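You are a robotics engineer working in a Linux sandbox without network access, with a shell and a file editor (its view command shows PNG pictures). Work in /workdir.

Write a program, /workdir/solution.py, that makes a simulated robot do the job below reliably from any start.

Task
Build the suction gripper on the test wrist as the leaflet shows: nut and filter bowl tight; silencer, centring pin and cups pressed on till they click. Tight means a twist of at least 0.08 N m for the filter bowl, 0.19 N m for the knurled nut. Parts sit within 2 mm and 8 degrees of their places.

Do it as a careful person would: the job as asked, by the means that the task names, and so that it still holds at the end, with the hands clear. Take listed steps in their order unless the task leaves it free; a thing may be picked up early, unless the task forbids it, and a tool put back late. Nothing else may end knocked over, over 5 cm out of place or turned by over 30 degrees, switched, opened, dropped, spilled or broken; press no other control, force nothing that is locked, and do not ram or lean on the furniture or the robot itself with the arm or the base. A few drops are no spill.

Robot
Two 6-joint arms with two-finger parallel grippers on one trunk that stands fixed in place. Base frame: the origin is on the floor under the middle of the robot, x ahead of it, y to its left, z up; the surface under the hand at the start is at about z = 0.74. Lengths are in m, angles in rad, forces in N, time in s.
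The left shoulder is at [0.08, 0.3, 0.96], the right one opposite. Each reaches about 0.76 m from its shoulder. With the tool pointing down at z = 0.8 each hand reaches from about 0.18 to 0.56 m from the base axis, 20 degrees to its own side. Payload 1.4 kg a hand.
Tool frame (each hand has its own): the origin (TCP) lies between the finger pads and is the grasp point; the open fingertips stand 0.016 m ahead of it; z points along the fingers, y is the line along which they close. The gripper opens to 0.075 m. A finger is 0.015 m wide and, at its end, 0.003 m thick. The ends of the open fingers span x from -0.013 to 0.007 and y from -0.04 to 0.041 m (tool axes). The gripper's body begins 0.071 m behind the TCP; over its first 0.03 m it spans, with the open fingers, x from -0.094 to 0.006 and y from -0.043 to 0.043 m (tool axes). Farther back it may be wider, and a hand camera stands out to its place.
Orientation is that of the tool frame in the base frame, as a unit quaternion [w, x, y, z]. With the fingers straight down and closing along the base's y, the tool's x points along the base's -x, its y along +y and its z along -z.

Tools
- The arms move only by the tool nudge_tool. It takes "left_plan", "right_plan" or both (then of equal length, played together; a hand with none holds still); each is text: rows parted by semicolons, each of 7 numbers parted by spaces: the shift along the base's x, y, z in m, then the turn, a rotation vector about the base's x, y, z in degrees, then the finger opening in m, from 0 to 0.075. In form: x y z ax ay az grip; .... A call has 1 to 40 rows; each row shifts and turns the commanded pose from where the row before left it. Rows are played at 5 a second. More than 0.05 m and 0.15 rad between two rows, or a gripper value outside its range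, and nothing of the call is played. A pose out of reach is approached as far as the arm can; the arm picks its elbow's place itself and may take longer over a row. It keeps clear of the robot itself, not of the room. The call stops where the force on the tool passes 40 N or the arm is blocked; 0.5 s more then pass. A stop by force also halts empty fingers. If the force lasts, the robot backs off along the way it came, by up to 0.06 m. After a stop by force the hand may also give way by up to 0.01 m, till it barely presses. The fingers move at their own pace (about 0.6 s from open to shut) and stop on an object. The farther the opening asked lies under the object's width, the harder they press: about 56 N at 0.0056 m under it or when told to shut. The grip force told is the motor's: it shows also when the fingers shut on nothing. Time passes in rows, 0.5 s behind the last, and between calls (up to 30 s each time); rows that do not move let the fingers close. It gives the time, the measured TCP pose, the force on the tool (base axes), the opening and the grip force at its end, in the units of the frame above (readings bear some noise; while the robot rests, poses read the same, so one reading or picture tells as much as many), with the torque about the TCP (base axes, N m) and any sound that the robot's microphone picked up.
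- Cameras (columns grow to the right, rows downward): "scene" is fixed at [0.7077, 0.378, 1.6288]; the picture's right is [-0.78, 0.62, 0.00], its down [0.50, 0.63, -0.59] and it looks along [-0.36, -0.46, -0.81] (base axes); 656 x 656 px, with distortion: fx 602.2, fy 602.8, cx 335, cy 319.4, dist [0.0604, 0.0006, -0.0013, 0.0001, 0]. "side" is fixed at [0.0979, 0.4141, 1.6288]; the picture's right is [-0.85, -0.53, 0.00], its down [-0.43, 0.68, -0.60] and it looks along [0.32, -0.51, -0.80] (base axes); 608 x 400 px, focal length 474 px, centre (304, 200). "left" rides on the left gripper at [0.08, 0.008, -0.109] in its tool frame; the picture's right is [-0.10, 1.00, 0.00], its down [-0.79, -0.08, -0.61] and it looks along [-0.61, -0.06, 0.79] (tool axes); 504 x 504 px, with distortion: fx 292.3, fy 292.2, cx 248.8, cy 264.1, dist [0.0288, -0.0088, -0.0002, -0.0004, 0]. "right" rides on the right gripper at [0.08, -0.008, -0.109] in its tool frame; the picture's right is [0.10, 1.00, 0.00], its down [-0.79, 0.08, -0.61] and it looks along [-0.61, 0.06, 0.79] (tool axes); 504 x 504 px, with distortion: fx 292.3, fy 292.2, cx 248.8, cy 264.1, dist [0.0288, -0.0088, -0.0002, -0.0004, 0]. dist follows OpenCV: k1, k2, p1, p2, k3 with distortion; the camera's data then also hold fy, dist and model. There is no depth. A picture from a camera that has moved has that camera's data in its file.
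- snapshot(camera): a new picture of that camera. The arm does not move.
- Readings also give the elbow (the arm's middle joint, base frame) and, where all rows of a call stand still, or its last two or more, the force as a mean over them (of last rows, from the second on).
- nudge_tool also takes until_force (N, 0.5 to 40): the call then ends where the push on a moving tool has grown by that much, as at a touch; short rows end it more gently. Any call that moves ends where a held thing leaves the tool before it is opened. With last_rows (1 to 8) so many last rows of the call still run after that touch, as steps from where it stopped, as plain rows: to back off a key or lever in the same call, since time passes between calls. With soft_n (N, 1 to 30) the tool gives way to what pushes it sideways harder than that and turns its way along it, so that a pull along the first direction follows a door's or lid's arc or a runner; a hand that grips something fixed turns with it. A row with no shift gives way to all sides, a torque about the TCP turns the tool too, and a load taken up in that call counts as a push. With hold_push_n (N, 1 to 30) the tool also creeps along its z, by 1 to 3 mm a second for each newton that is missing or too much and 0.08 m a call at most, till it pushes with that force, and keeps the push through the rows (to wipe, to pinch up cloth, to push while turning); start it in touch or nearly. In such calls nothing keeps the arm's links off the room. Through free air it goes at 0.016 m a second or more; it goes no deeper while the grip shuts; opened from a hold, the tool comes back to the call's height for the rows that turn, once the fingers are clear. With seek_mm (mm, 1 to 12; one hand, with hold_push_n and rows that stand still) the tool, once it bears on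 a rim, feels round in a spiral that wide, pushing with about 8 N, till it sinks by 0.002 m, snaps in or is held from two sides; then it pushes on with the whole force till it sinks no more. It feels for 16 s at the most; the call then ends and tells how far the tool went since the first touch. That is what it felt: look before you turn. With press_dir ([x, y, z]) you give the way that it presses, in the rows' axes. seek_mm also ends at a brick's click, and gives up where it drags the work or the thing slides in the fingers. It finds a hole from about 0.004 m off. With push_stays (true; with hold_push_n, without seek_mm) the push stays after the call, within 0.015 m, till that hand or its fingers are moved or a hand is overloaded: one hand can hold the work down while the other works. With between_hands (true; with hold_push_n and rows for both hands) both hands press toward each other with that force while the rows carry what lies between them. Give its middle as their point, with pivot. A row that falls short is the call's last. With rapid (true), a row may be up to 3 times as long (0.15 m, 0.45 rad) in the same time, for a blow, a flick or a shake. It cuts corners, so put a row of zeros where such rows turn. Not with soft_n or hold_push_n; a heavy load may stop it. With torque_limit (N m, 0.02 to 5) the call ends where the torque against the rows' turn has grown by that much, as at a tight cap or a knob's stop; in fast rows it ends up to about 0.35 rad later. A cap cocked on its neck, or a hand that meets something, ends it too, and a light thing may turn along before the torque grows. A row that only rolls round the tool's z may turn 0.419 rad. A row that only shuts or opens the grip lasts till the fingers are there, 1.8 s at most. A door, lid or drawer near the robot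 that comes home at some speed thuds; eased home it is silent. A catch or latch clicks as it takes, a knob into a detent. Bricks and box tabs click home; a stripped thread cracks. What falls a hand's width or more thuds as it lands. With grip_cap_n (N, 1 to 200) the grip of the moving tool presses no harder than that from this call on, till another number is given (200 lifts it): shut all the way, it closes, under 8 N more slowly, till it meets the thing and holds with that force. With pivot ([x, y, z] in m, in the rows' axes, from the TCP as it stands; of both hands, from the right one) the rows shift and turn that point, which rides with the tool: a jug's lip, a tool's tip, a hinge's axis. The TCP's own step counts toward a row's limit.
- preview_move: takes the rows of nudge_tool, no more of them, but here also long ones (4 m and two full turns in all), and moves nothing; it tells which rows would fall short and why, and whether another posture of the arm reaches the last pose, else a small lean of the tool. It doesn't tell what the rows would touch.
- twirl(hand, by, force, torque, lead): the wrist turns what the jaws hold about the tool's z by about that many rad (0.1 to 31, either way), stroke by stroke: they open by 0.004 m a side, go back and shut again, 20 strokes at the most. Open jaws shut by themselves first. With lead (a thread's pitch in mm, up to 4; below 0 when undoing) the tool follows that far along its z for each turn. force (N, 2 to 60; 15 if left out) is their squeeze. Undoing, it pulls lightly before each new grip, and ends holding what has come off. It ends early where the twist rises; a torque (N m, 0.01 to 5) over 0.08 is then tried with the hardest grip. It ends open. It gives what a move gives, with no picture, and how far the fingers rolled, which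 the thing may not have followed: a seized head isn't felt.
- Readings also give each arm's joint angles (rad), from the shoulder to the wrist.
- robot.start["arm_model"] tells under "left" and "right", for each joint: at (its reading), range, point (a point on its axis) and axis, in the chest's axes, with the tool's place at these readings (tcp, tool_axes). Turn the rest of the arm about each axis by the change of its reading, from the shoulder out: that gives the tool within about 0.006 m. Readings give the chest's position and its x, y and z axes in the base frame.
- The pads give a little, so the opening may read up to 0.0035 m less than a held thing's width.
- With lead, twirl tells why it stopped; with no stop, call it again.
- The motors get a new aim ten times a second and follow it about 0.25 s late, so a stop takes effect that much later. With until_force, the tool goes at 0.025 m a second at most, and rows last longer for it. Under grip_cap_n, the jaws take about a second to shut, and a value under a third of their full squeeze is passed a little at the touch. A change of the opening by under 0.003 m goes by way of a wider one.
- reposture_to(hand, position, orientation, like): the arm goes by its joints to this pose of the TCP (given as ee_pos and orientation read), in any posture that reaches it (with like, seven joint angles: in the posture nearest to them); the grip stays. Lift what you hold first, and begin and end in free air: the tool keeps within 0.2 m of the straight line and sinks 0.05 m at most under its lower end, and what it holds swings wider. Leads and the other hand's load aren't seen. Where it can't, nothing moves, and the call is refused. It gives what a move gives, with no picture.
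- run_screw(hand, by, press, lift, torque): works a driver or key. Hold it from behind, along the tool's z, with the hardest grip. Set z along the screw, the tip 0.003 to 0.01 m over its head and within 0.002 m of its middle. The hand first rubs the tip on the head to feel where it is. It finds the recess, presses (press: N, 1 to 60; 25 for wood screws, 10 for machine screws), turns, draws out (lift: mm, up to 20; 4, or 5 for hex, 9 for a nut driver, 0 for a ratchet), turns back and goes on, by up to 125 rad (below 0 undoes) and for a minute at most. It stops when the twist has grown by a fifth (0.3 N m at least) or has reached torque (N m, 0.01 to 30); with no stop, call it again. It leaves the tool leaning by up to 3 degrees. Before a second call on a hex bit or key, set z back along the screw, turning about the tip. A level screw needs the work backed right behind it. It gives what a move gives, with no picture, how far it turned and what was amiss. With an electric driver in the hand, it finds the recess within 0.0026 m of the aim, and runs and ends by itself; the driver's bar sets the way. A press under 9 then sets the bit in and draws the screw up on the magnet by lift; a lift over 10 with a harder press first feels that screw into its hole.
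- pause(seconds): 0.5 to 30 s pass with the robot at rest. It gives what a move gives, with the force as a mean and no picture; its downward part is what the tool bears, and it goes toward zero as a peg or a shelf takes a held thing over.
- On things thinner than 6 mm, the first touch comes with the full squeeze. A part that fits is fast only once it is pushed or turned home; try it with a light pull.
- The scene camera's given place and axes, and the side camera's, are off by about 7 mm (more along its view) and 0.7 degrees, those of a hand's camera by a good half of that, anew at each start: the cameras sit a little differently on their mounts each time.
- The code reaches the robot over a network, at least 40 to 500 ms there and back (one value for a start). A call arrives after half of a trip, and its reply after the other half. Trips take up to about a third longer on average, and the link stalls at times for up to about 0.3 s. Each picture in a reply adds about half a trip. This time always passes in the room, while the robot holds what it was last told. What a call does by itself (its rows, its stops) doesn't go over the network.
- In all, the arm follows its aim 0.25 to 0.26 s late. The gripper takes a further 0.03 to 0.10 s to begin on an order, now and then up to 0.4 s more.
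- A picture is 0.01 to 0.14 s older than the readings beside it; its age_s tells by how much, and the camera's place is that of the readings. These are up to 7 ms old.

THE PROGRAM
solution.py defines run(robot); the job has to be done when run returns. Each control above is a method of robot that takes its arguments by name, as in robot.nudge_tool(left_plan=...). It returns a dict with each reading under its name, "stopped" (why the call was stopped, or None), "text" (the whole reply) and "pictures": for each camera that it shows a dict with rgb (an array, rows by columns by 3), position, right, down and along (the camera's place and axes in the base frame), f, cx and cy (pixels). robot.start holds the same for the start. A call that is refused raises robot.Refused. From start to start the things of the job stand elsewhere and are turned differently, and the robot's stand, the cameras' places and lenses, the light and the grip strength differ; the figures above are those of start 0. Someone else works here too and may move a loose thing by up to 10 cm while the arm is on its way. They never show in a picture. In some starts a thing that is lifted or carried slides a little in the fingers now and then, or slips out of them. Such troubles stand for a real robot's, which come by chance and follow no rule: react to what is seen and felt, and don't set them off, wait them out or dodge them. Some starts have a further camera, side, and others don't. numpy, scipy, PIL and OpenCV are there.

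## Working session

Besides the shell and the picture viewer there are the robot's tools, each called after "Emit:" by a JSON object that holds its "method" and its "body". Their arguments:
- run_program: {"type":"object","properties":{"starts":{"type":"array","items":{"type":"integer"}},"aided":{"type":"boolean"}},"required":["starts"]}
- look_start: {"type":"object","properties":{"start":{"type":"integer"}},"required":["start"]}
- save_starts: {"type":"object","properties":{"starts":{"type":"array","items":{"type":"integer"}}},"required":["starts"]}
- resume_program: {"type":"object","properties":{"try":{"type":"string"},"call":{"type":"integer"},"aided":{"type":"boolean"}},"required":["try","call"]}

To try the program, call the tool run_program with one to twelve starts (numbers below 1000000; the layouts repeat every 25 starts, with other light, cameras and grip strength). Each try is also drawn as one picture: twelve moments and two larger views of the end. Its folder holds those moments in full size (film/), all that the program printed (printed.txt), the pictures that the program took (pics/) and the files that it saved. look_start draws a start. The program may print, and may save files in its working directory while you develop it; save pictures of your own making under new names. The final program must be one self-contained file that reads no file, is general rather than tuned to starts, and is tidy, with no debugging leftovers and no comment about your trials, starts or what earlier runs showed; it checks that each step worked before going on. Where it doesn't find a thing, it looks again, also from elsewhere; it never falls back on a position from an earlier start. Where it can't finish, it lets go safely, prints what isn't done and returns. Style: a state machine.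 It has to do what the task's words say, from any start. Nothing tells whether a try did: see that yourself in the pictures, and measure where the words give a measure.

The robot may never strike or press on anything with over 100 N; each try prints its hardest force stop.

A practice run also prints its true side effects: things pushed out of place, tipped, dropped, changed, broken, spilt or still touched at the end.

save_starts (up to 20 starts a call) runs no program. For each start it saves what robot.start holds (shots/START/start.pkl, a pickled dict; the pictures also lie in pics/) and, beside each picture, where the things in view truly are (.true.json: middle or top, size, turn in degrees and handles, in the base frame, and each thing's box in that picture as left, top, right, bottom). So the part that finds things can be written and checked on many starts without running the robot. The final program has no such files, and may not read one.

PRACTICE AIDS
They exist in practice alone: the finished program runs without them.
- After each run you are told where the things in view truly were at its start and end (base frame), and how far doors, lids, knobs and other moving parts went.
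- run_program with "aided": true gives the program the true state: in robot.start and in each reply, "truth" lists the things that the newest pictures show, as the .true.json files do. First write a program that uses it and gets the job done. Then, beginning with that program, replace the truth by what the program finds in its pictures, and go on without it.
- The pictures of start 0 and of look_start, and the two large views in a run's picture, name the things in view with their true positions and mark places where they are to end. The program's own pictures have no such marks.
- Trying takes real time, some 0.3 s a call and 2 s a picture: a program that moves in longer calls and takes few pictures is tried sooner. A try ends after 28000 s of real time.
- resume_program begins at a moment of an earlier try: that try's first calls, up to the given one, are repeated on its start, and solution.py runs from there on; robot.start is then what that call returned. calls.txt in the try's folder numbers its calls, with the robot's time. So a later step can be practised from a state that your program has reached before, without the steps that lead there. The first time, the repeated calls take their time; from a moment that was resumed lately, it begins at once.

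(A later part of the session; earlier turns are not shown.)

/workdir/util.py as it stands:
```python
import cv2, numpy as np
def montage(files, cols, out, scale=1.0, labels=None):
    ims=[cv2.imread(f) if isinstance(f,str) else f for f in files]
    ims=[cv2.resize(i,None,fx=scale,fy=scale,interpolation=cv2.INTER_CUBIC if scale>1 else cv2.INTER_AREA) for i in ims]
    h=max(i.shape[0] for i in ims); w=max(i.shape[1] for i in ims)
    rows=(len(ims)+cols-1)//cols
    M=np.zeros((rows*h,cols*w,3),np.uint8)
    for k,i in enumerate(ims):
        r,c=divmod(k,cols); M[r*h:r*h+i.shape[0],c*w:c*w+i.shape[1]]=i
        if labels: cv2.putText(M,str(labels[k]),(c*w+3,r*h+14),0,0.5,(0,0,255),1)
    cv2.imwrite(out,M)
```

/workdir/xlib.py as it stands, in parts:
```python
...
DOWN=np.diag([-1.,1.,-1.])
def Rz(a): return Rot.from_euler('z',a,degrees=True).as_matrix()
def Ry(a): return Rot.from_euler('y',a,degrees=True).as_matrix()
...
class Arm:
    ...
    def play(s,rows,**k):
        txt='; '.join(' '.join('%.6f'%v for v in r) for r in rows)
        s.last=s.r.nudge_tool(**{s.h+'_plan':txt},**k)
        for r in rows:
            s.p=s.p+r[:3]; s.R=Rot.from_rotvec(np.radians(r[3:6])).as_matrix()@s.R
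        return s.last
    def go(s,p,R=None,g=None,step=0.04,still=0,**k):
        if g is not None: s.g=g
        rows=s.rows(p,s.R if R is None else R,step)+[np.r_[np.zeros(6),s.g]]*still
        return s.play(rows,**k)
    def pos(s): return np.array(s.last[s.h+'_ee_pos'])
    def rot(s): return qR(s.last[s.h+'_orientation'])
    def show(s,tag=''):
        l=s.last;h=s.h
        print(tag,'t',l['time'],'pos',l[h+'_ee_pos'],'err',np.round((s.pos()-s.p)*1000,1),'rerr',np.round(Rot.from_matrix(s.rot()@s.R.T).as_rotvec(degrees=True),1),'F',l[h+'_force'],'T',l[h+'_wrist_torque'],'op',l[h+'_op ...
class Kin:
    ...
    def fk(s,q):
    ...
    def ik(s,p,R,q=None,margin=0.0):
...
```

View /workdir/v/l1.png

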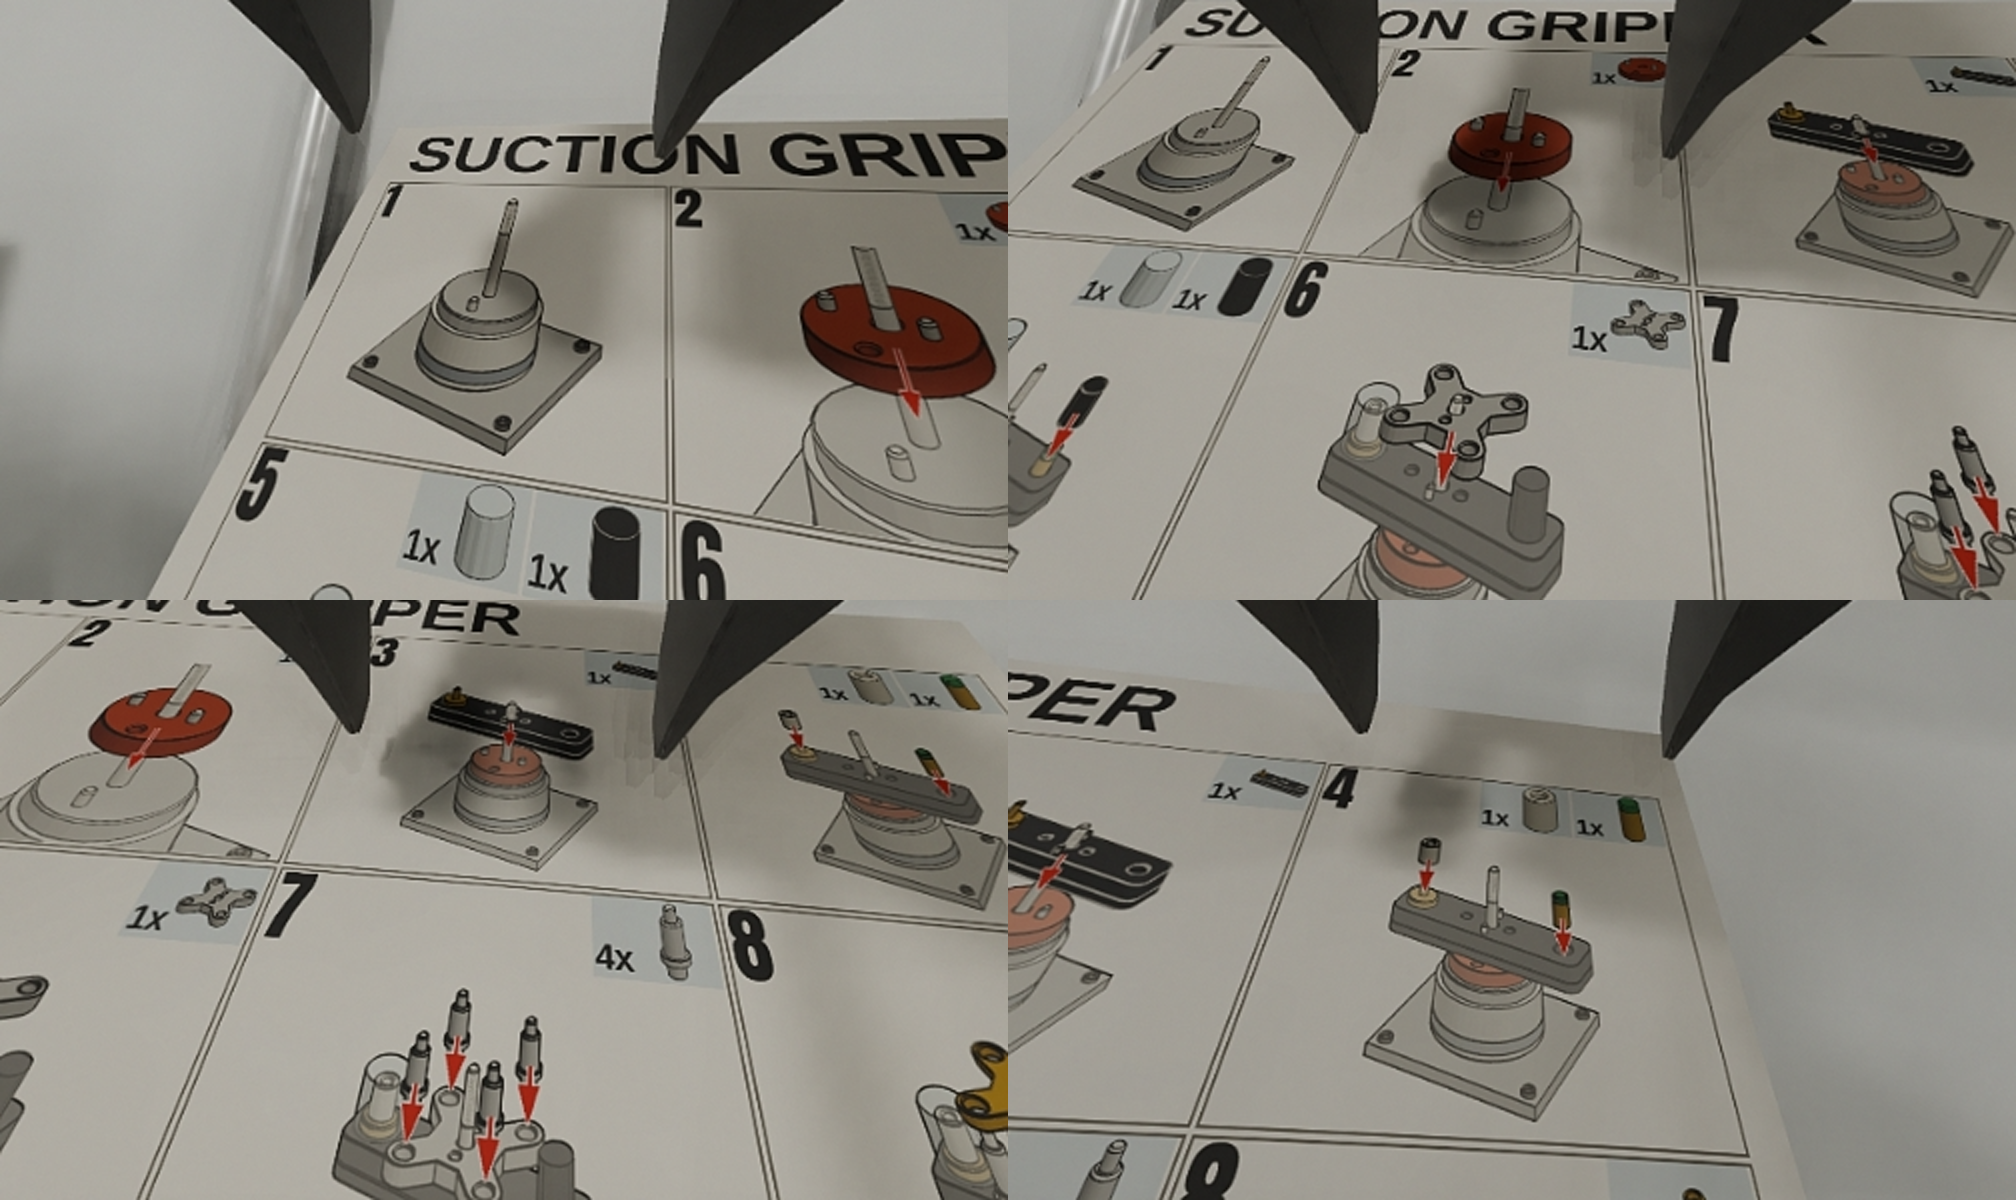

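View /workdir/v/l2.png

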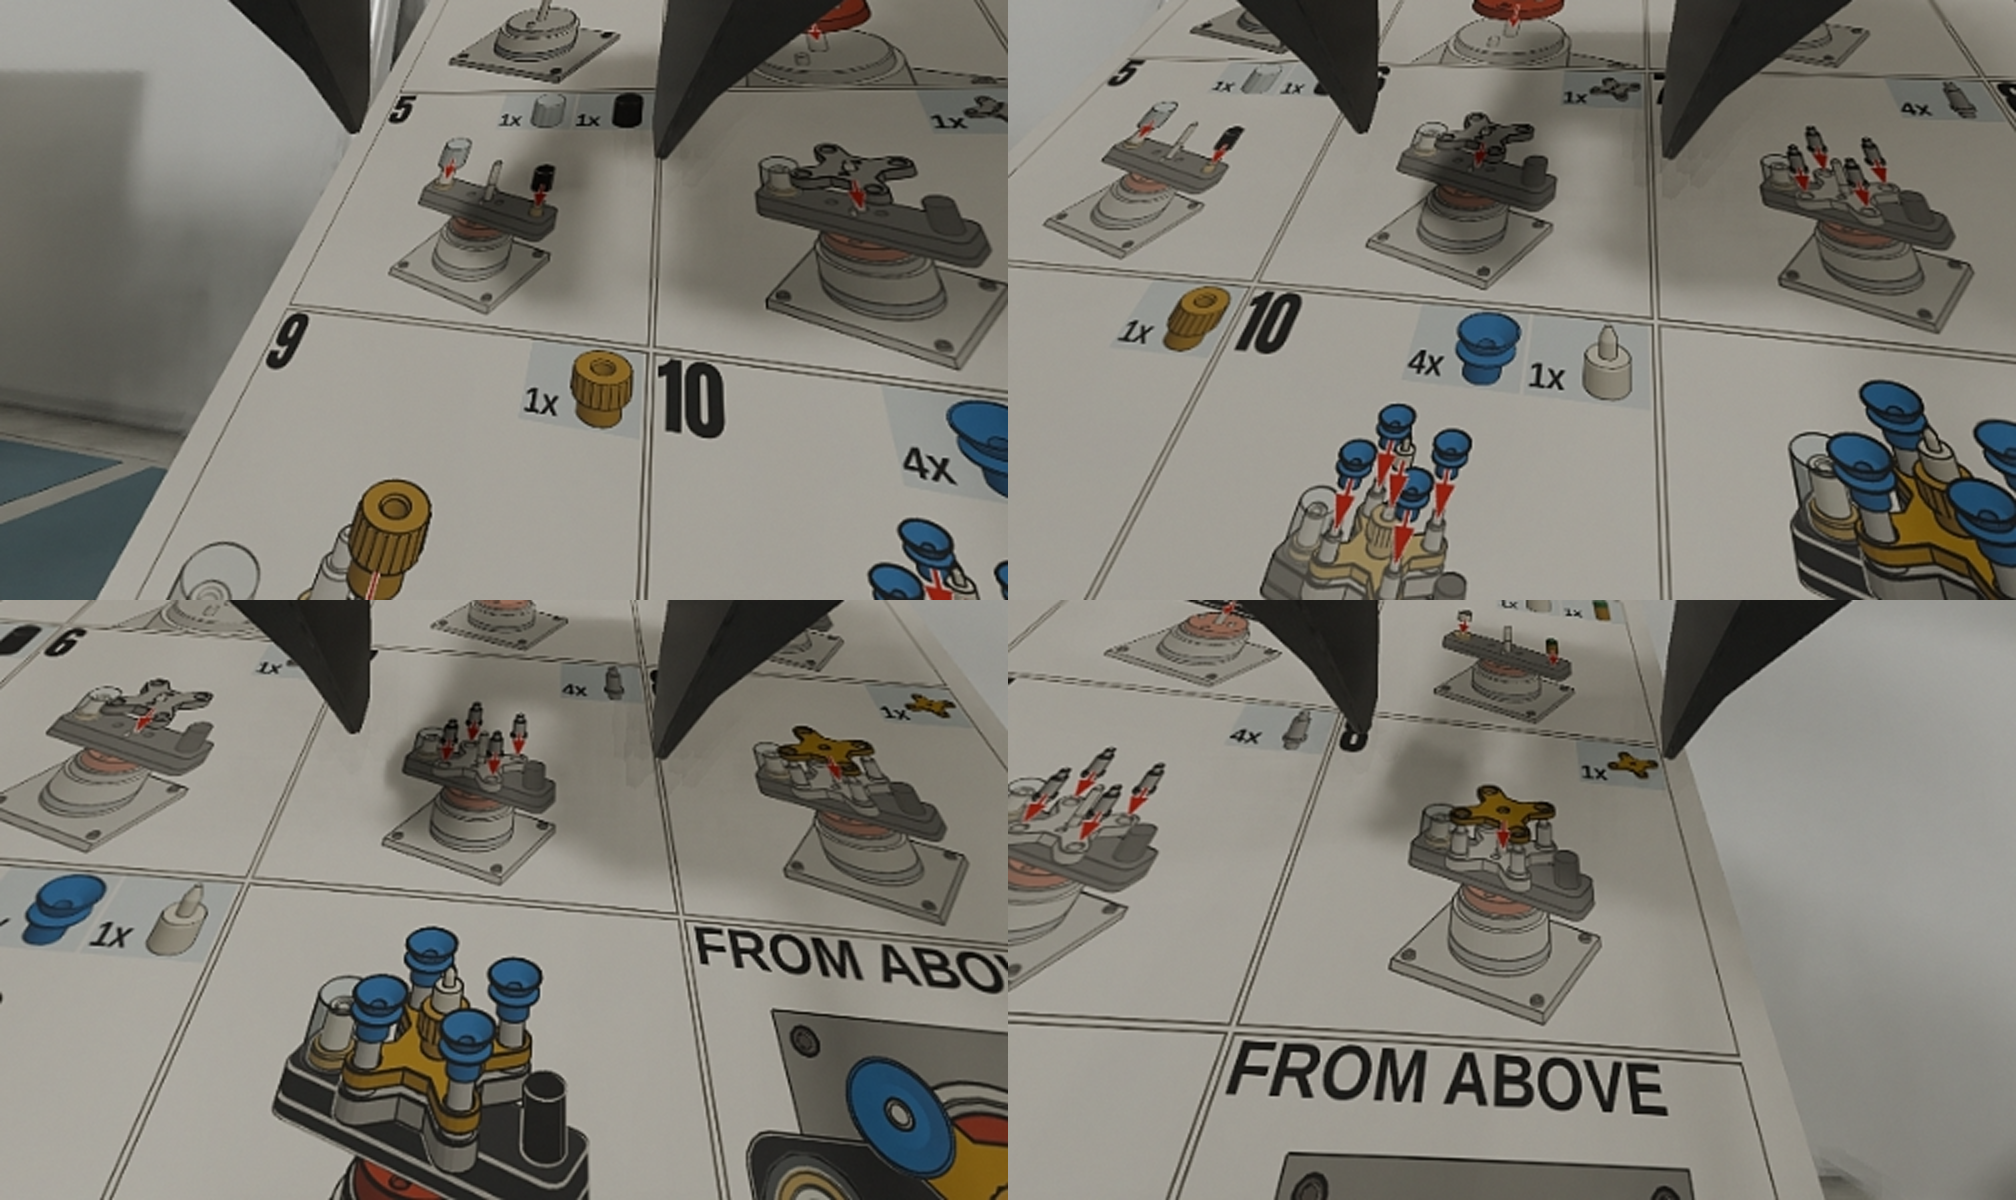

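View /workdir/v/l3.png

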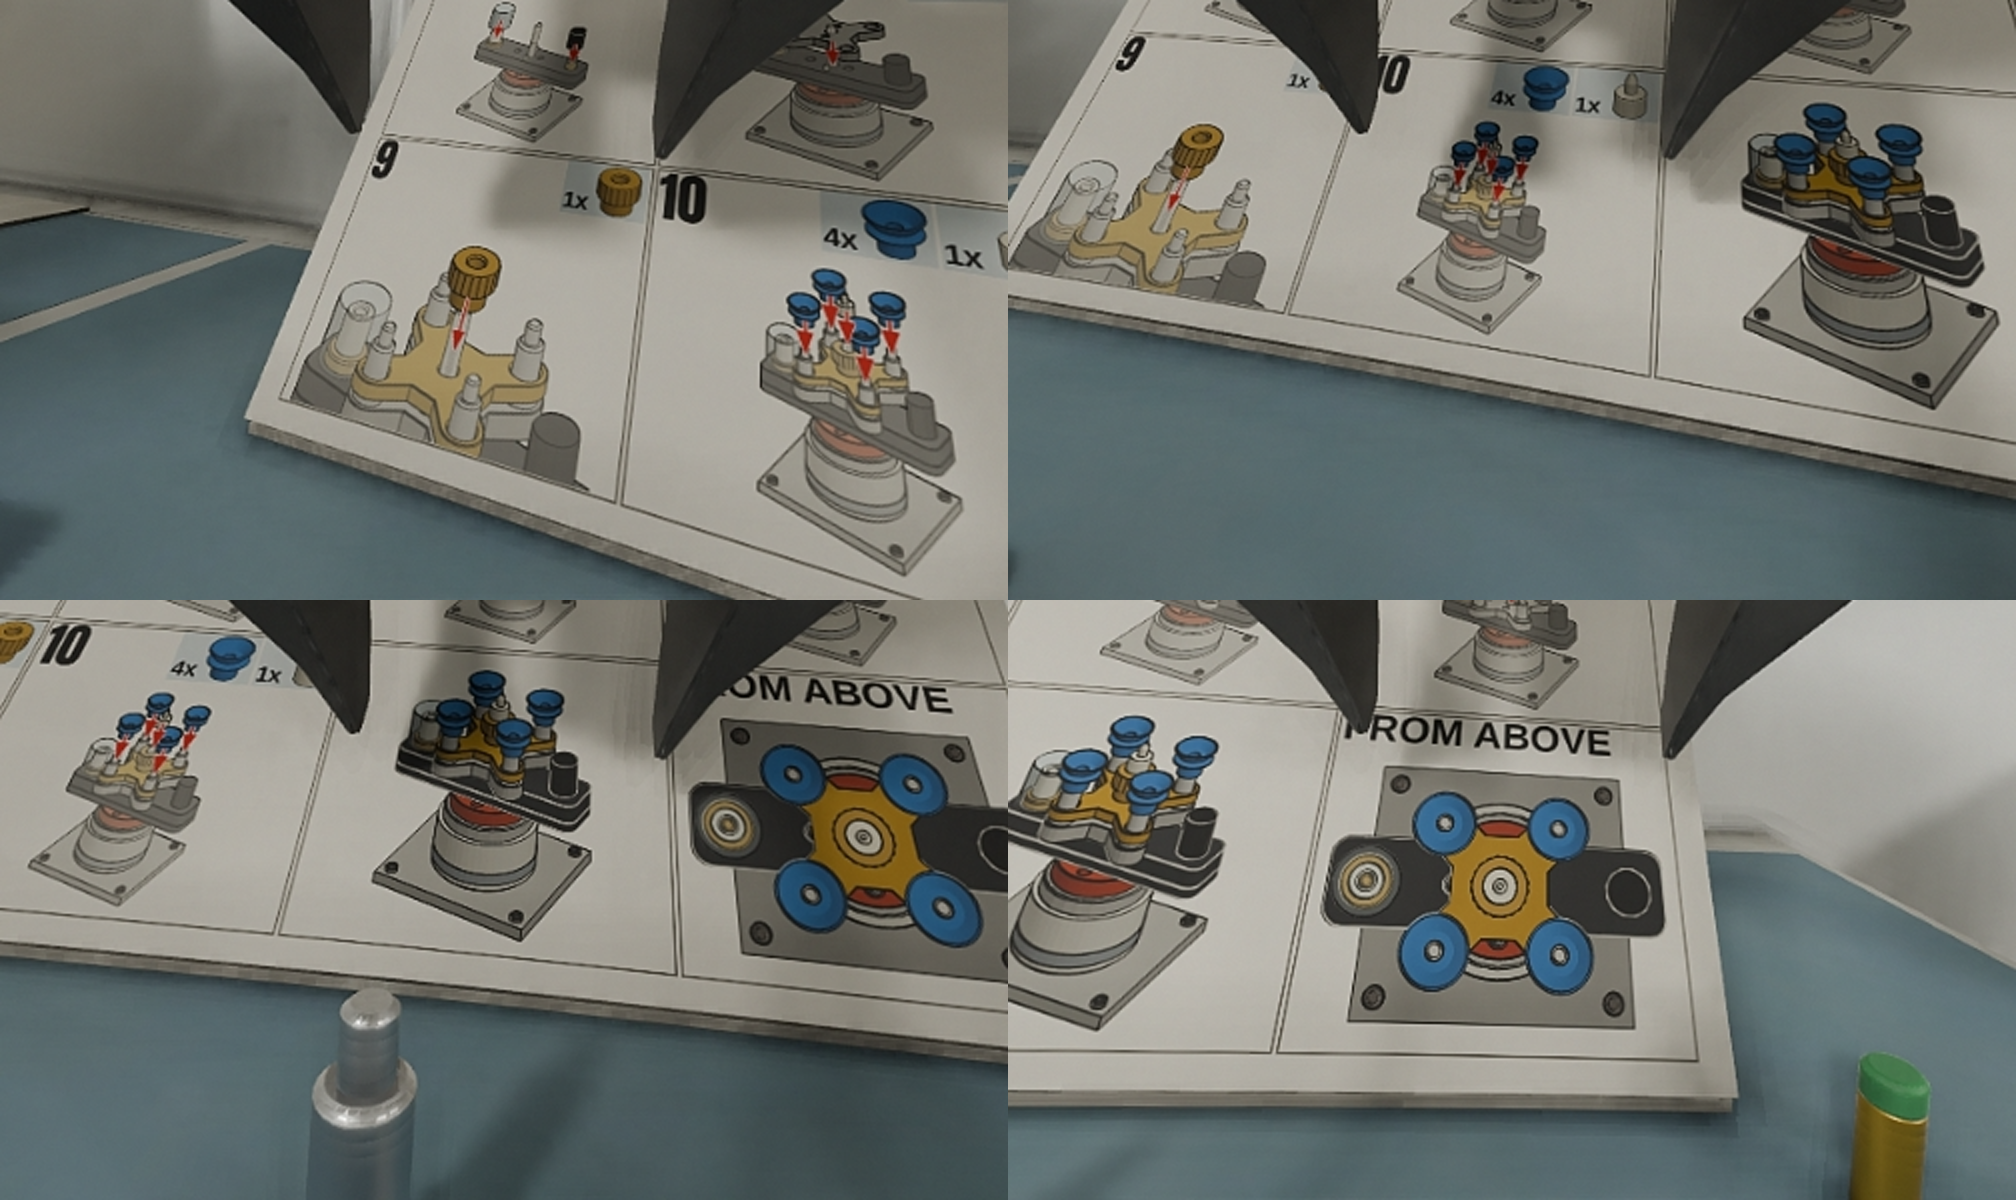

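```bash
cd /workdir
cat xlib.py > solution.py; cat >> solution.py <<'E'
def run(robot):
    a=Arm(robot,'right'); k=Kin(robot.start,'right')
    log=[]
    def rec(tag,q):
        l=a.last; log.append(dict(tag=tag,qc=q.copy(),pc=a.p.copy(),Rc=a.R.copy(),q=np.array(l['right_joint angles'])[[0,1,3,4,5,6]],p=a.pos(),R=a.rot(),F=np.array(l['right_force']),T=np.array(l['right_wrist_torque']),t=l['time']))
    a.go(a.p+[0,0,0.06]); a.go([0.48,-0.25,0.95],Ry(-22)@DOWN); a.show()
    q,e=k.ik(a.p,a.R); print(q,e)
    for j in range(6):
        st=[0.006,0.008,0.008,0.015,0.015,0.015][j]
        for d in [1]*8+[-1]*16+[1]*8:
            q[j]+=d*st; p,R,_,_=k.fk(q); a.go(p,R); rec(j,q)
    for i in range(4):
        a.last=robot.pause(seconds=2); rec(9,q)
    print(a.last['text'])
    pickle.dump(log,open('log.pkl','wb'))
E
```

```text
(no output)
```

Emit:
{"method": "run_program", "body": {"starts": [0,3]}}

```text
start 0: the program ran to its end; ended at 188 s after 198 calls; force stops 0; side effects: none; picture: runs/006_start0/film.png
truly, at the start (base frame, m): coupling middle [0.359, -0.104, 0.749], turned -17.0 degrees; ejector body middle [0.483, 0.121, 0.762], turned 28.0 degrees; nozzle cartridge middle [0.62, -0.254, 0.755], turned 34.0 degrees; filter element middle [0.607, -0.194, 0.75], turned 73.0 degrees; manifold middle [0.322, 0.158, 0.746], turned -104.0 degrees; keeper plate middle [0.317, 0.039, 0.744], turned 16.0 degrees; cup stem middle [0.446, -0.23, 0.762], turned 52.0 degrees; cup stem middle [0.269, -0.188, 0.762], turned -63.0 degrees; cup stem middle [0.375, -0.309, 0.762], turned -76.0 degrees; cup stem middle [0.598, -0.359, 0.762], turned -78.0 degrees; silencer middle [0.394, 0.022, 0.754], turned -41.0 degrees; filter bowl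 middle [0.529, 0.015, 0.757], turned -60.0 degrees; knurled nut middle [0.629, 0.018, 0.751], turned -9.0 degrees; centring pin middle [0.432, -0.371, 0.752], turned 14.0 degrees; suction cup middle [0.305, -0.399, 0.751], turned -151.0 degrees; suction cup middle [0.589, -0.075, 0.751], turned -111.0 degrees
truly, at the end (base frame, m): coupling middle [0.359, -0.104, 0.749], turned -17.0 degrees; ejector body middle [0.483, 0.121, 0.762], turned 28.0 degrees; nozzle cartridge middle [0.62, -0.254, 0.755], turned 34.0 degrees; filter element middle [0.607, -0.194, 0.75], turned 73.0 degrees; manifold middle [0.322, 0.158, 0.746], turned -104.0 degrees; keeper plate middle [0.317, 0.039, 0.744], turned 16.0 degrees; cup stem middle [0.446, -0.23, 0.762], turned 52.0 degrees; cup stem middle [0.269, -0.188, 0.762], turned -63.0 degrees; cup stem middle [0.375, -0.309, 0.762], turned -76.0 degrees; cup stem middle [0.598, -0.359, 0.762], turned -78.0 degrees; silencer middle [0.394, 0.022, 0.754], turned -41.0 degrees; filter bowl middle [0.529, 0.015, 0.757], turned -60.0 degrees; knurled nut middle [0.629, 0.018, 0.751], turned -9.0 degrees; centring pin middle [0.432, -0.371, 0.752], turned 14.0 degrees; suction cup middle [0.305, -0.399, 0.751], turned -151.0 degrees; suction cup middle [0.589, -0.075, 0.751], turned -111.0 degrees
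 t 2.4 pos [0.4673, -0.2529, 0.9384] err [-12.7  -2.9 -11.6] rerr [0.1 4.4 1.3] F [2.3, -0.3, -0.9] T [-0.01, 0.07, 0.07] op 0.0752 0.0 stop None []
[0.12480938 0.39792965 1.46879558 0.89351947 1.61734582 0.11571903] 5.910121993974573e-07
time: 188.2
left_ee_pos: [0.3971, 0.2977, 0.8838]
left_orientation: [0.003, 0.008, 1.0, -0.003]
left_force: [0.4, 0.8, 0.4]
left_mean force: [0.1, 0.03, -0.02]
left_wrist_torque: [0.0, 0.0, -0.01]
left_opening: 0.075
left_finger_force: 0.0
left_joint angles: [0.005, 0.463, 0.0, 1.637, 1.037, 1.564, -0.01]
left_elbow: [0.1975, 0.2997, 1.194]
right_ee_pos: [0.4818, -0.2497, 0.9529]
right_orientation: [0.197, -0.005, 0.98, 0.001]
right_force: [-1.6, -0.4, 0.2]
right_mean force: [-0.32, -0.22, 0.22]
right_wrist_torque: [-0.01, -0.01, 0.06]
right_opening: 0.0752
right_finger_force: 0.1
right_joint angles: [0.126, 0.393, 0.0, 1.468, 0.888, 1.614, 0.106]
right_elbow: [0.1792, -0.2846, 1.2016]
chest position: [-0.0001, -0.0, 0.96]
chest axes: [[1.0, 0.0, 0.0], [0.0, 1.0, 0.0], [0.0, 0.0, 1.0]]

start 3: the program ran to its end; ended at 166 s after 198 calls; force stops 0; side effects: none; picture: runs/006_start3/film.png
truly, at the start (base frame, m): coupling middle [0.609, 0.022, 0.749], turned 33.0 degrees; ejector body middle [0.465, 0.205, 0.762], turned -101.0 degrees; nozzle cartridge middle [0.387, -0.188, 0.755], turned 73.0 degrees; filter element middle [0.571, -0.217, 0.75], turned 127.0 degrees; manifold middle [0.305, 0.25, 0.746], turned 64.0 degrees; keeper plate middle [0.463, 0.059, 0.744], turned 114.0 degrees; cup stem middle [0.424, -0.32, 0.762], turned 97.0 degrees; cup stem middle [0.59, -0.109, 0.762], turned 139.0 degrees; cup stem middle [0.355, -0.34, 0.762], turned -6.0 degrees; cup stem middle [0.381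, -0.393, 0.762], turned 118.0 degrees; silencer middle [0.432, -0.273, 0.754], turned -121.0 degrees; filter bowl middle [0.614, -0.323, 0.757], turned 32.0 degrees; knurled nut middle [0.373, -0.077, 0.751], turned -90.0 degrees; centring pin middle [0.365, -0.262, 0.752], turned -13.0 degrees; suction cup middle [0.35, 0.015, 0.751], turned 157.0 degrees; suction cup middle [0.707, -0.423, 0.751], turned -97.0 degrees
truly, at the end (base frame, m): coupling middle [0.609, 0.022, 0.749], turned 33.0 degrees; ejector body middle [0.465, 0.205, 0.762], turned -101.0 degrees; nozzle cartridge middle [0.387, -0.188, 0.755], turned 73.0 degrees; filter element middle [0.571, -0.217, 0.75], turned 127.0 degrees; manifold middle [0.305, 0.25, 0.746], turned 64.0 degrees; keeper plate middle [0.463, 0.059, 0.744], turned 114.0 degrees; cup stem middle [0.424, -0.32, 0.762], turned 97.0 degrees; cup stem middle [0.59, -0.109, 0.762], turned 139.0 degrees; cup stem middle [0.355, -0.34, 0.762], turned -6.0 degrees; cup stem middle [0.381, -0.393, 0.762], turned 118.0 degrees; silencer middle [0.432, -0.273, 0.754], turned -121.0 degrees; filter bowl middle [0.614, -0.323, 0.757], turned 32.0 degrees; knurled nut middle [0.373, -0.077, 0.751], turned -90.0 degrees; centring pin middle [0.365, -0.262, 0.752], turned -13.0 degrees; suction cup middle [0.35, 0.015, 0.751], turned 157.0 degrees; suction cup middle [0.707, -0.423, 0.751], turned -97.0 degrees
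 t 2.2 pos [0.4663, -0.2538, 0.9379] err [-13.7  -3.8 -12.1] rerr [0.  4.6 1.1] F [2.8, -0.5, -1.0] T [-0.02, 0.07, 0.05] op 0.0749 0.2 stop None []
[0.12507169 0.39724847 1.47000904 0.89301127 1.61748223 0.11607321] 5.859921296287469e-07
time: 166.2
left_ee_pos: [0.3978, 0.299, 0.884]
left_orientation: [0.004, 0.004, 1.0, -0.005]
left_force: [0.5, 0.4, 0.0]
left_mean force: [-0.16, -0.16, 0.03]
left_wrist_torque: [0.01, -0.01, 0.0]
left_opening: 0.0751
left_finger_force: 0.0
left_joint angles: [-0.002, 0.463, 0.0, 1.635, 1.035, 1.56, -0.009]
left_elbow: [0.1993, 0.3003, 1.1955]
right_ee_pos: [0.4809, -0.2498, 0.9527]
right_orientation: [0.196, -0.005, 0.981, 0.002]
right_force: [0.8, -0.9, 1.3]
right_mean force: [0.32, -0.12, 0.73]
right_wrist_torque: [0.02, -0.03, 0.09]
right_opening: 0.0749
right_finger_force: 0.0
right_joint angles: [0.124, 0.391, 0.0, 1.471, 0.888, 1.613, 0.105]
right_elbow: [0.1794, -0.2827, 1.203]
chest position: [0.0001, -0.0001, 0.9601]
chest axes: [[1.0, 0.0, 0.0], [0.0, 1.0, 0.0], [0.0, 0.0, 1.0]]
```

```bash
cd /workdir; ls runs; python3 -c "import matplotlib; print(matplotlib.__version__)"; pip list 2>/dev/null; which gcc g++ cc
```

```text
002_start1
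004_start0
005_start1
006_start0
006_start3Traceback (most recent call last):
  File "<string>", line 1, in <module>
    import matplotlib; print(matplotlib.__version__)
    ^^^^^^^^^^^^^^^^^
ModuleNotFoundError: No module named 'matplotlib'
which: no gcc in (/usr/local/sbin:/usr/local/bin:/usr/sbin:/usr/bin:/sbin:/bin)
which: no g++ in (/usr/local/sbin:/usr/local/bin:/usr/sbin:/usr/bin:/sbin:/bin)
which: no cc in (/usr/local/sbin:/usr/local/bin:/usr/sbin:/usr/bin:/sbin:/bin)
```

```bash
cd /workdir; cat >> util.py <<'E'
def plot(series,w=420,h=260,title='',dots=False):
    im=np.full((h,w,3),255,np.uint8)
    xs=np.concatenate([np.asarray(s[0],float) for s in series]); ys=np.concatenate([np.asarray(s[1],float) for s in series])
    x0,x1,y0,y1=np.nanmin(xs),np.nanmax(xs),np.nanmin(ys),np.nanmax(ys); x1+=1e-9;y1+=1e-9
    cols=[(0,0,220),(0,150,0),(220,0,0),(0,150,200),(180,0,180),(90,90,90),(200,160,0)]
    f=lambda x,y:(int(45+(x-x0)/(x1-x0)*(w-55)),int(h-20-(y-y0)/(y1-y0)*(h-40)))
    if y0<0<y1: cv2.line(im,f(x0,0),f(x1,0),(200,200,200))
    for k,s in enumerate(series):
        P=[f(x,y) for x,y in zip(s[0],s[1]) if np.isfinite(x+y)]
        if not dots: cv2.polylines(im,[np.array(P)],False,cols[k%7],1,cv2.LINE_AA)
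        for p in P: cv2.circle(im,p,2 if dots else 1,cols[k%7],-1)
    for t,p in (('%.3g'%y1,(0,22)),('%.3g'%y0,(0,h-20)),('%.3g'%x0,(40,h-5)),('%.3g'%x1,(w-45,h-5)),(title,(60,12))): cv2.putText(im,t,p,0,0.4,(0,0,0),1,cv2.LINE_AA)
    return im
E
python3 -c "
from xlib import *
from util import *
np.set_printoptions(precision=3,suppress=True,linewidth=150)
ims=[[],[]];S=[[] for _ in range(6)];U=[[] for _ in range(6)]
for s in (0,3):
  L=pickle.load(open(f'runs/006_start{s}/log.pkl','rb')); k=Kin(pickle.load(open(f'shots/{s}/start.pkl','rb')),'right')
  qc=np.array([l['qc'] for l in L]);q=np.array([l['q'] for l in L]);tag=np.array([l['tag'] for l in L])
  tau=np.array([k.fk(l['q'])[2].T@np.r_[l['F'],l['T']] for l in L])
  for j in range(6):
    m=tag==j; S[j].append((qc[m,j],(qc-q)[m,j])); U[j].append(((qc-q)[m,j],tau[m,j]))
    print(s,j,np.polyfit((qc-q)[m,j],tau[m,j],1))
  print((qc-q)[-6:]); print(np.diff([l['t'] for l in L])[:20])
montage([plot(S[j],title=f'j{j} qc-q vs qc') for j in range(6)]+[plot(U[j],title=f'tau{j} vs qc-q',dots=True) for j in range(6)],3,'v/p.png')
"
```

```text
0 0 [-32.793  -0.027]
0 1 [-10.997   0.056]
0 2 [-83.479   0.489]
0 3 [-9.786  0.04 ]
0 4 [-4.875 -0.019]
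0 5 [-3.642 -0.018]
[[-0.001  0.005  0.003  0.006  0.003  0.01 ]
 [-0.001  0.005  0.001  0.007  0.003  0.013]
 [-0.001  0.005  0.003  0.006  0.003  0.01 ]
 [-0.001  0.005  0.001  0.006  0.003  0.01 ]
 [-0.001  0.005  0.001  0.006  0.003  0.01 ]
 [-0.001  0.005  0.001  0.006  0.003  0.01 ]]
[0.9 0.9 0.9 0.9 0.9 0.8 0.9 0.9 0.9 0.9 1.  0.9 0.8 0.9 1.  0.8 0.9 0.9 0.9 0.9]
3 0 [-35.883   0.033]
3 1 [-9.612 -0.036]
3 2 [-93.678   0.52 ]
3 3 [-14.968   0.05 ]
3 4 [-3.74   0.022]
3 5 [-3.737 -0.004]
[[ 0.001  0.008  0.     0.005  0.006  0.015]
 [ 0.001  0.008  0.     0.005  0.006  0.015]
 [ 0.001  0.006  0.     0.005  0.006  0.013]
 [ 0.001  0.006  0.     0.005  0.004  0.013]
 [ 0.001  0.006  0.     0.005  0.004  0.011]
 [ 0.001  0.006 -0.001  0.005  0.004  0.011]]
[0.8 0.8 0.8 0.8 0.8 0.7 0.8 0.8 0.8 0.7 0.8 0.8 0.8 0.8 0.8 0.7 0.9 1.  0.8 0.8]
```

View /workdir/v/p.png

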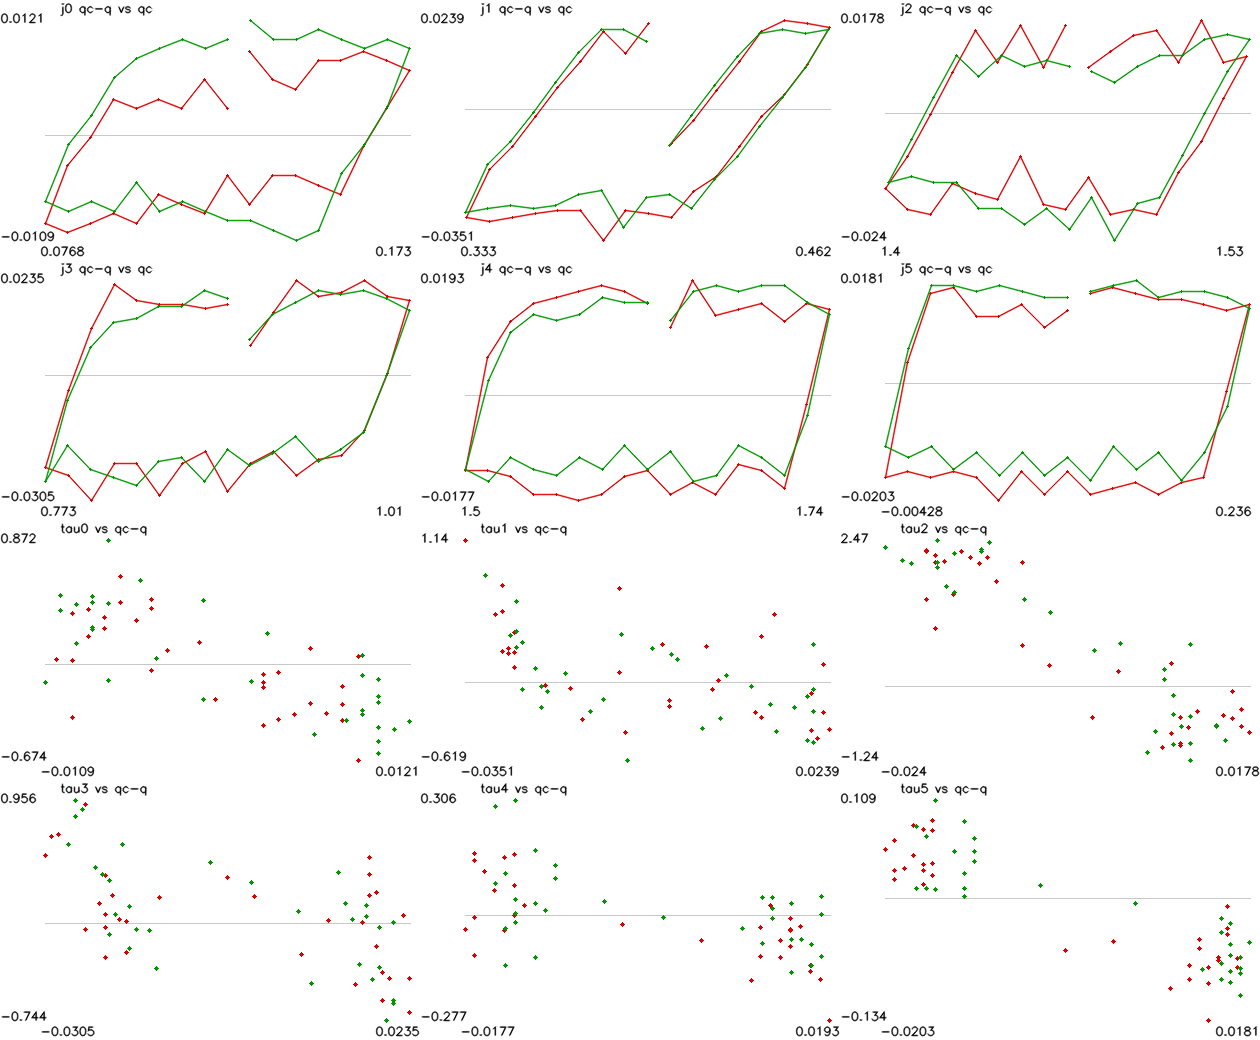

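```bash
cd /workdir; python3 -c "
from xlib import *
from util import *
np.set_printoptions(precision=3,suppress=True,linewidth=150)
S=[[] for _ in range(6)];U=[[] for _ in range(6)]
for s in (0,3):
  L=pickle.load(open(f'runs/006_start{s}/log.pkl','rb')); k=Kin(pickle.load(open(f'shots/{s}/start.pkl','rb')),'right')
  qc=np.array([l['qc'] for l in L]);q=np.array([l['q'] for l in L]);tag=np.array([l['tag'] for l in L])
  tau=np.array([k.fk(l['q'])[2].T@np.r_[l['F'],l['T']] for l in L])
  for j in range(6):
    S[j].append((np.arange(len(L)),(qc-q)[:,j])); U[j].append((np.arange(len(L)),tau[:,j]))
montage([plot(S[j],title=f'j{j} qc-q',w=600) for j in range(6)]+[plot(U[j],title=f'tau{j}',w=600) for j in range(6)],3,'v/p.png')
"
```

```text
(no output)
```

View /workdir/v/p.png

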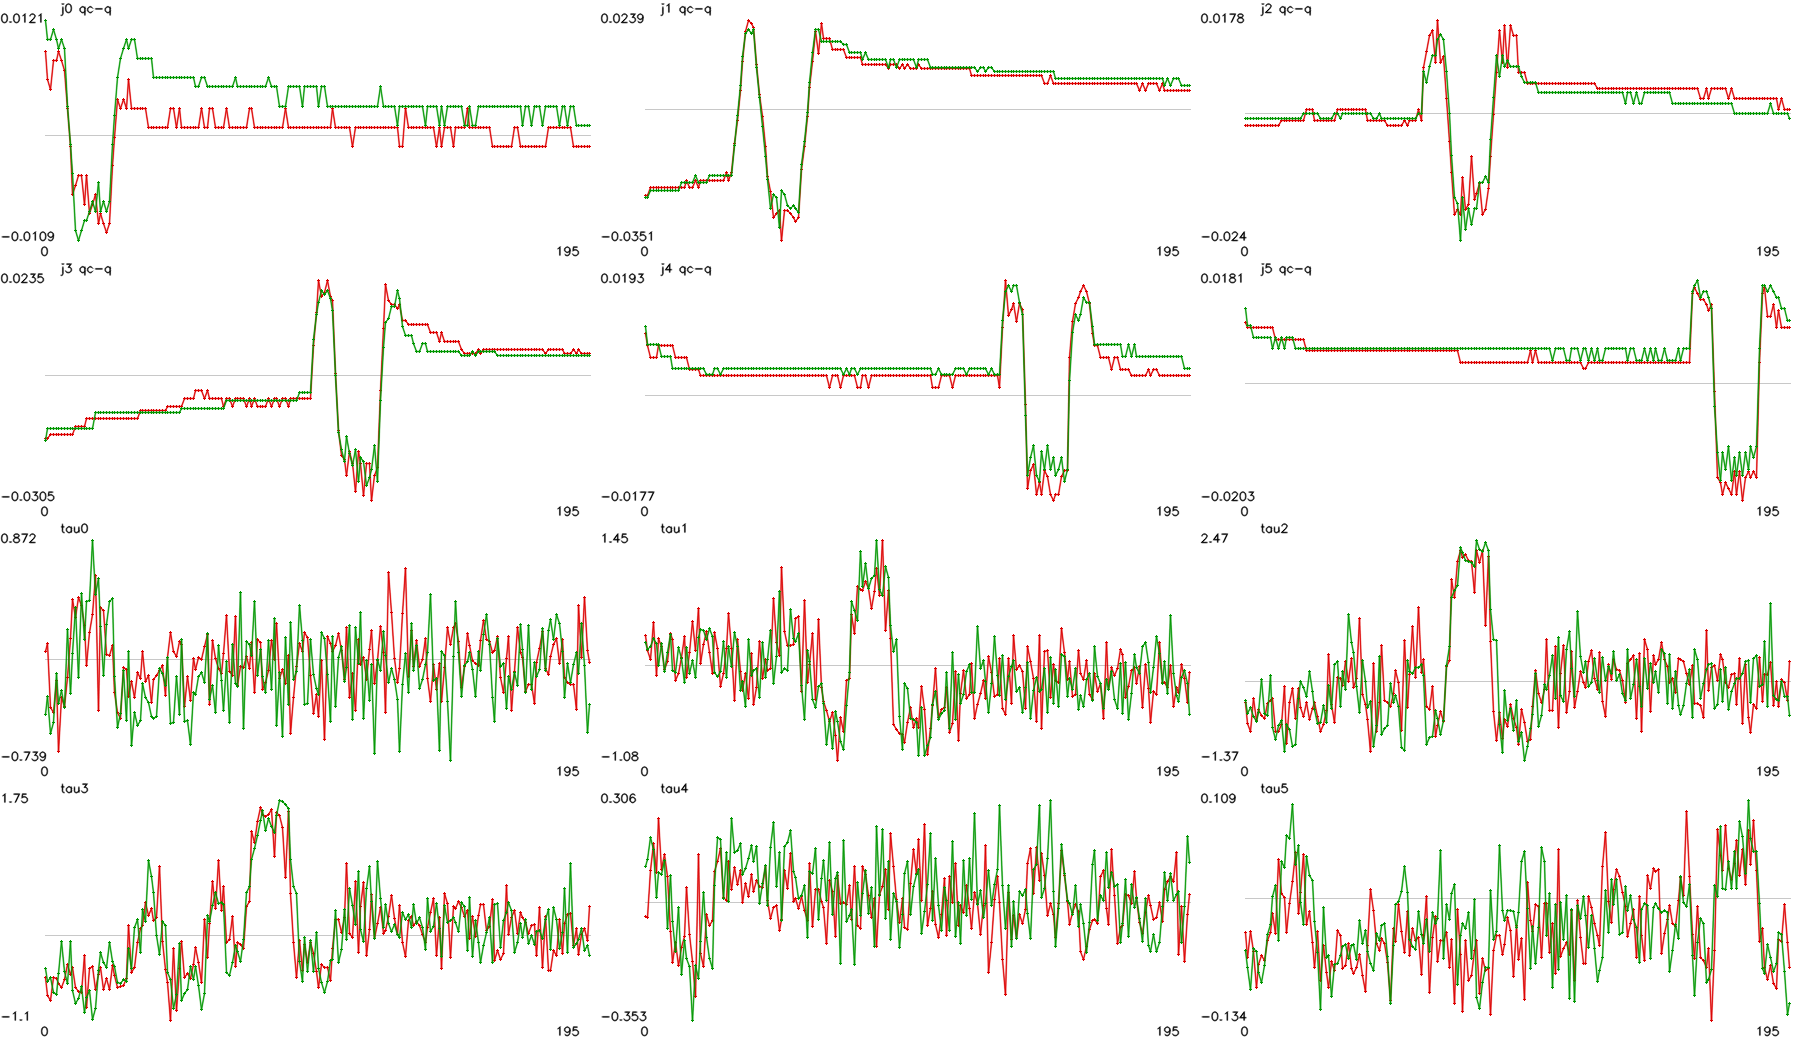

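```bash
cd /workdir; cat xlib.py > solution.py; cat >> solution.py <<'E'
def run(robot):
    a=Arm(robot,'right'); k=Kin(robot.start,'right')
    log=[]
    def meas():
        l=a.last; q=np.array(l['right_joint angles'])[[0,1,3,4,5,6]]
        return k.ik(a.pos(),a.rot(),q)[0]
    def rec(tag,amp):
        l=a.last; log.append(dict(tag=tag,amp=amp,qc=k.ik(a.p,a.R,meas())[0],q=np.array(l['right_joint angles'])[[0,1,3,4,5,6]],qi=meas(),p=a.pos(),R=a.rot(),t=l['time']))
    def seq(qs):
        rows=[];p0,R0=a.p,a.R
        for q in qs:
            p,R,_,_=k.fk(q); rows.append(np.r_[p-p0,Rot.from_matrix(R@R0.T).as_rotvec(degrees=True),a.g]);p0,R0=p,R
        a.play(rows)
    a.go(a.p+[0,0,0.06]); a.go([0.53,-0.2,0.9],Rz(10)@Ry(-25)@DOWN)
    seq([meas()]); rec(-1,0)
    D=np.array([0.008,0.025,0.016,0.02,0.015,0.015])
    for n in (1,2):
      for f in np.arange(0.8,2.05,0.1):
        for sg in (1,1,-1,-1):
          for js in ([0,1],[2,4],[3,5]):
            q=meas(); d=np.zeros(6); d[js]=D[js]*f*sg
            seq([q+d]*n+[q]); rec(n,d)
    pickle.dump(log,open('log.pkl','wb'))
E
```

```text
(no output)
```

Emit:
{"method": "run_program", "body": {"starts": [0]}}

```text
start 0: the program ran to its end; ended at 382 s after 315 calls; force stops 0; side effects: none; picture: runs/007_start0/film.png
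truly, at the start (base frame, m): coupling middle [0.359, -0.104, 0.749], turned -17.0 degrees; ejector body middle [0.483, 0.121, 0.762], turned 28.0 degrees; nozzle cartridge middle [0.62, -0.254, 0.755], turned 34.0 degrees; filter element middle [0.607, -0.194, 0.75], turned 73.0 degrees; manifold middle [0.322, 0.158, 0.746], turned -104.0 degrees; keeper plate middle [0.317, 0.039, 0.744], turned 16.0 degrees; cup stem middle [0.446, -0.23, 0.762], turned 52.0 degrees; cup stem middle [0.269, -0.188, 0.762], turned -63.0 degrees; cup stem middle [0.375, -0.309, 0.762], turned -76.0 degrees; cup stem middle [0.598, -0.359, 0.762], turned -78.0 degrees; silencer middle [0.394, 0.022, 0.754], turned -41.0 degrees; filter bowl middle [0.529, 0.015, 0.757], turned -60.0 degrees; knurled nut middle [0.629, 0.018, 0.751], turned -9.0 degrees; centring pin middle [0.432, -0.371, 0.752], turned 14.0 degrees; suction cup middle [0.305, -0.399, 0.751], turned -151.0 degrees; suction cup middle [0.589, -0.075, 0.751], turned -111.0 degrees
truly, at the end (base frame, m): coupling middle [0.359, -0.104, 0.749], turned -17.0 degrees; ejector body middle [0.483, 0.121, 0.762], turned 28.0 degrees; nozzle cartridge middle [0.62, -0.254, 0.755], turned 34.0 degrees; filter element middle [0.607, -0.194, 0.75], turned 73.0 degrees; manifold middle [0.322, 0.158, 0.746], turned -104.0 degrees; keeper plate middle [0.317, 0.039, 0.744], turned 16.0 degrees; cup stem middle [0.446, -0.23, 0.762], turned 52.0 degrees; cup stem middle [0.269, -0.188, 0.762], turned -63.0 degrees; cup stem middle [0.375, -0.309, 0.762], turned -76.0 degrees; cup stem middle [0.598, -0.359, 0.762], turned -78.0 degrees; silencer middle [0.394, 0.022, 0.754], turned -41.0 degrees; filter bowl middle [0.529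, 0.015, 0.757], turned -60.0 degrees; knurled nut middle [0.629, 0.018, 0.751], turned -9.0 degrees; centring pin middle [0.432, -0.371, 0.752], turned 14.0 degrees; suction cup middle [0.305, -0.399, 0.751], turned -151.0 degrees; suction cup middle [0.589, -0.075, 0.751], turned -111.0 degrees
```

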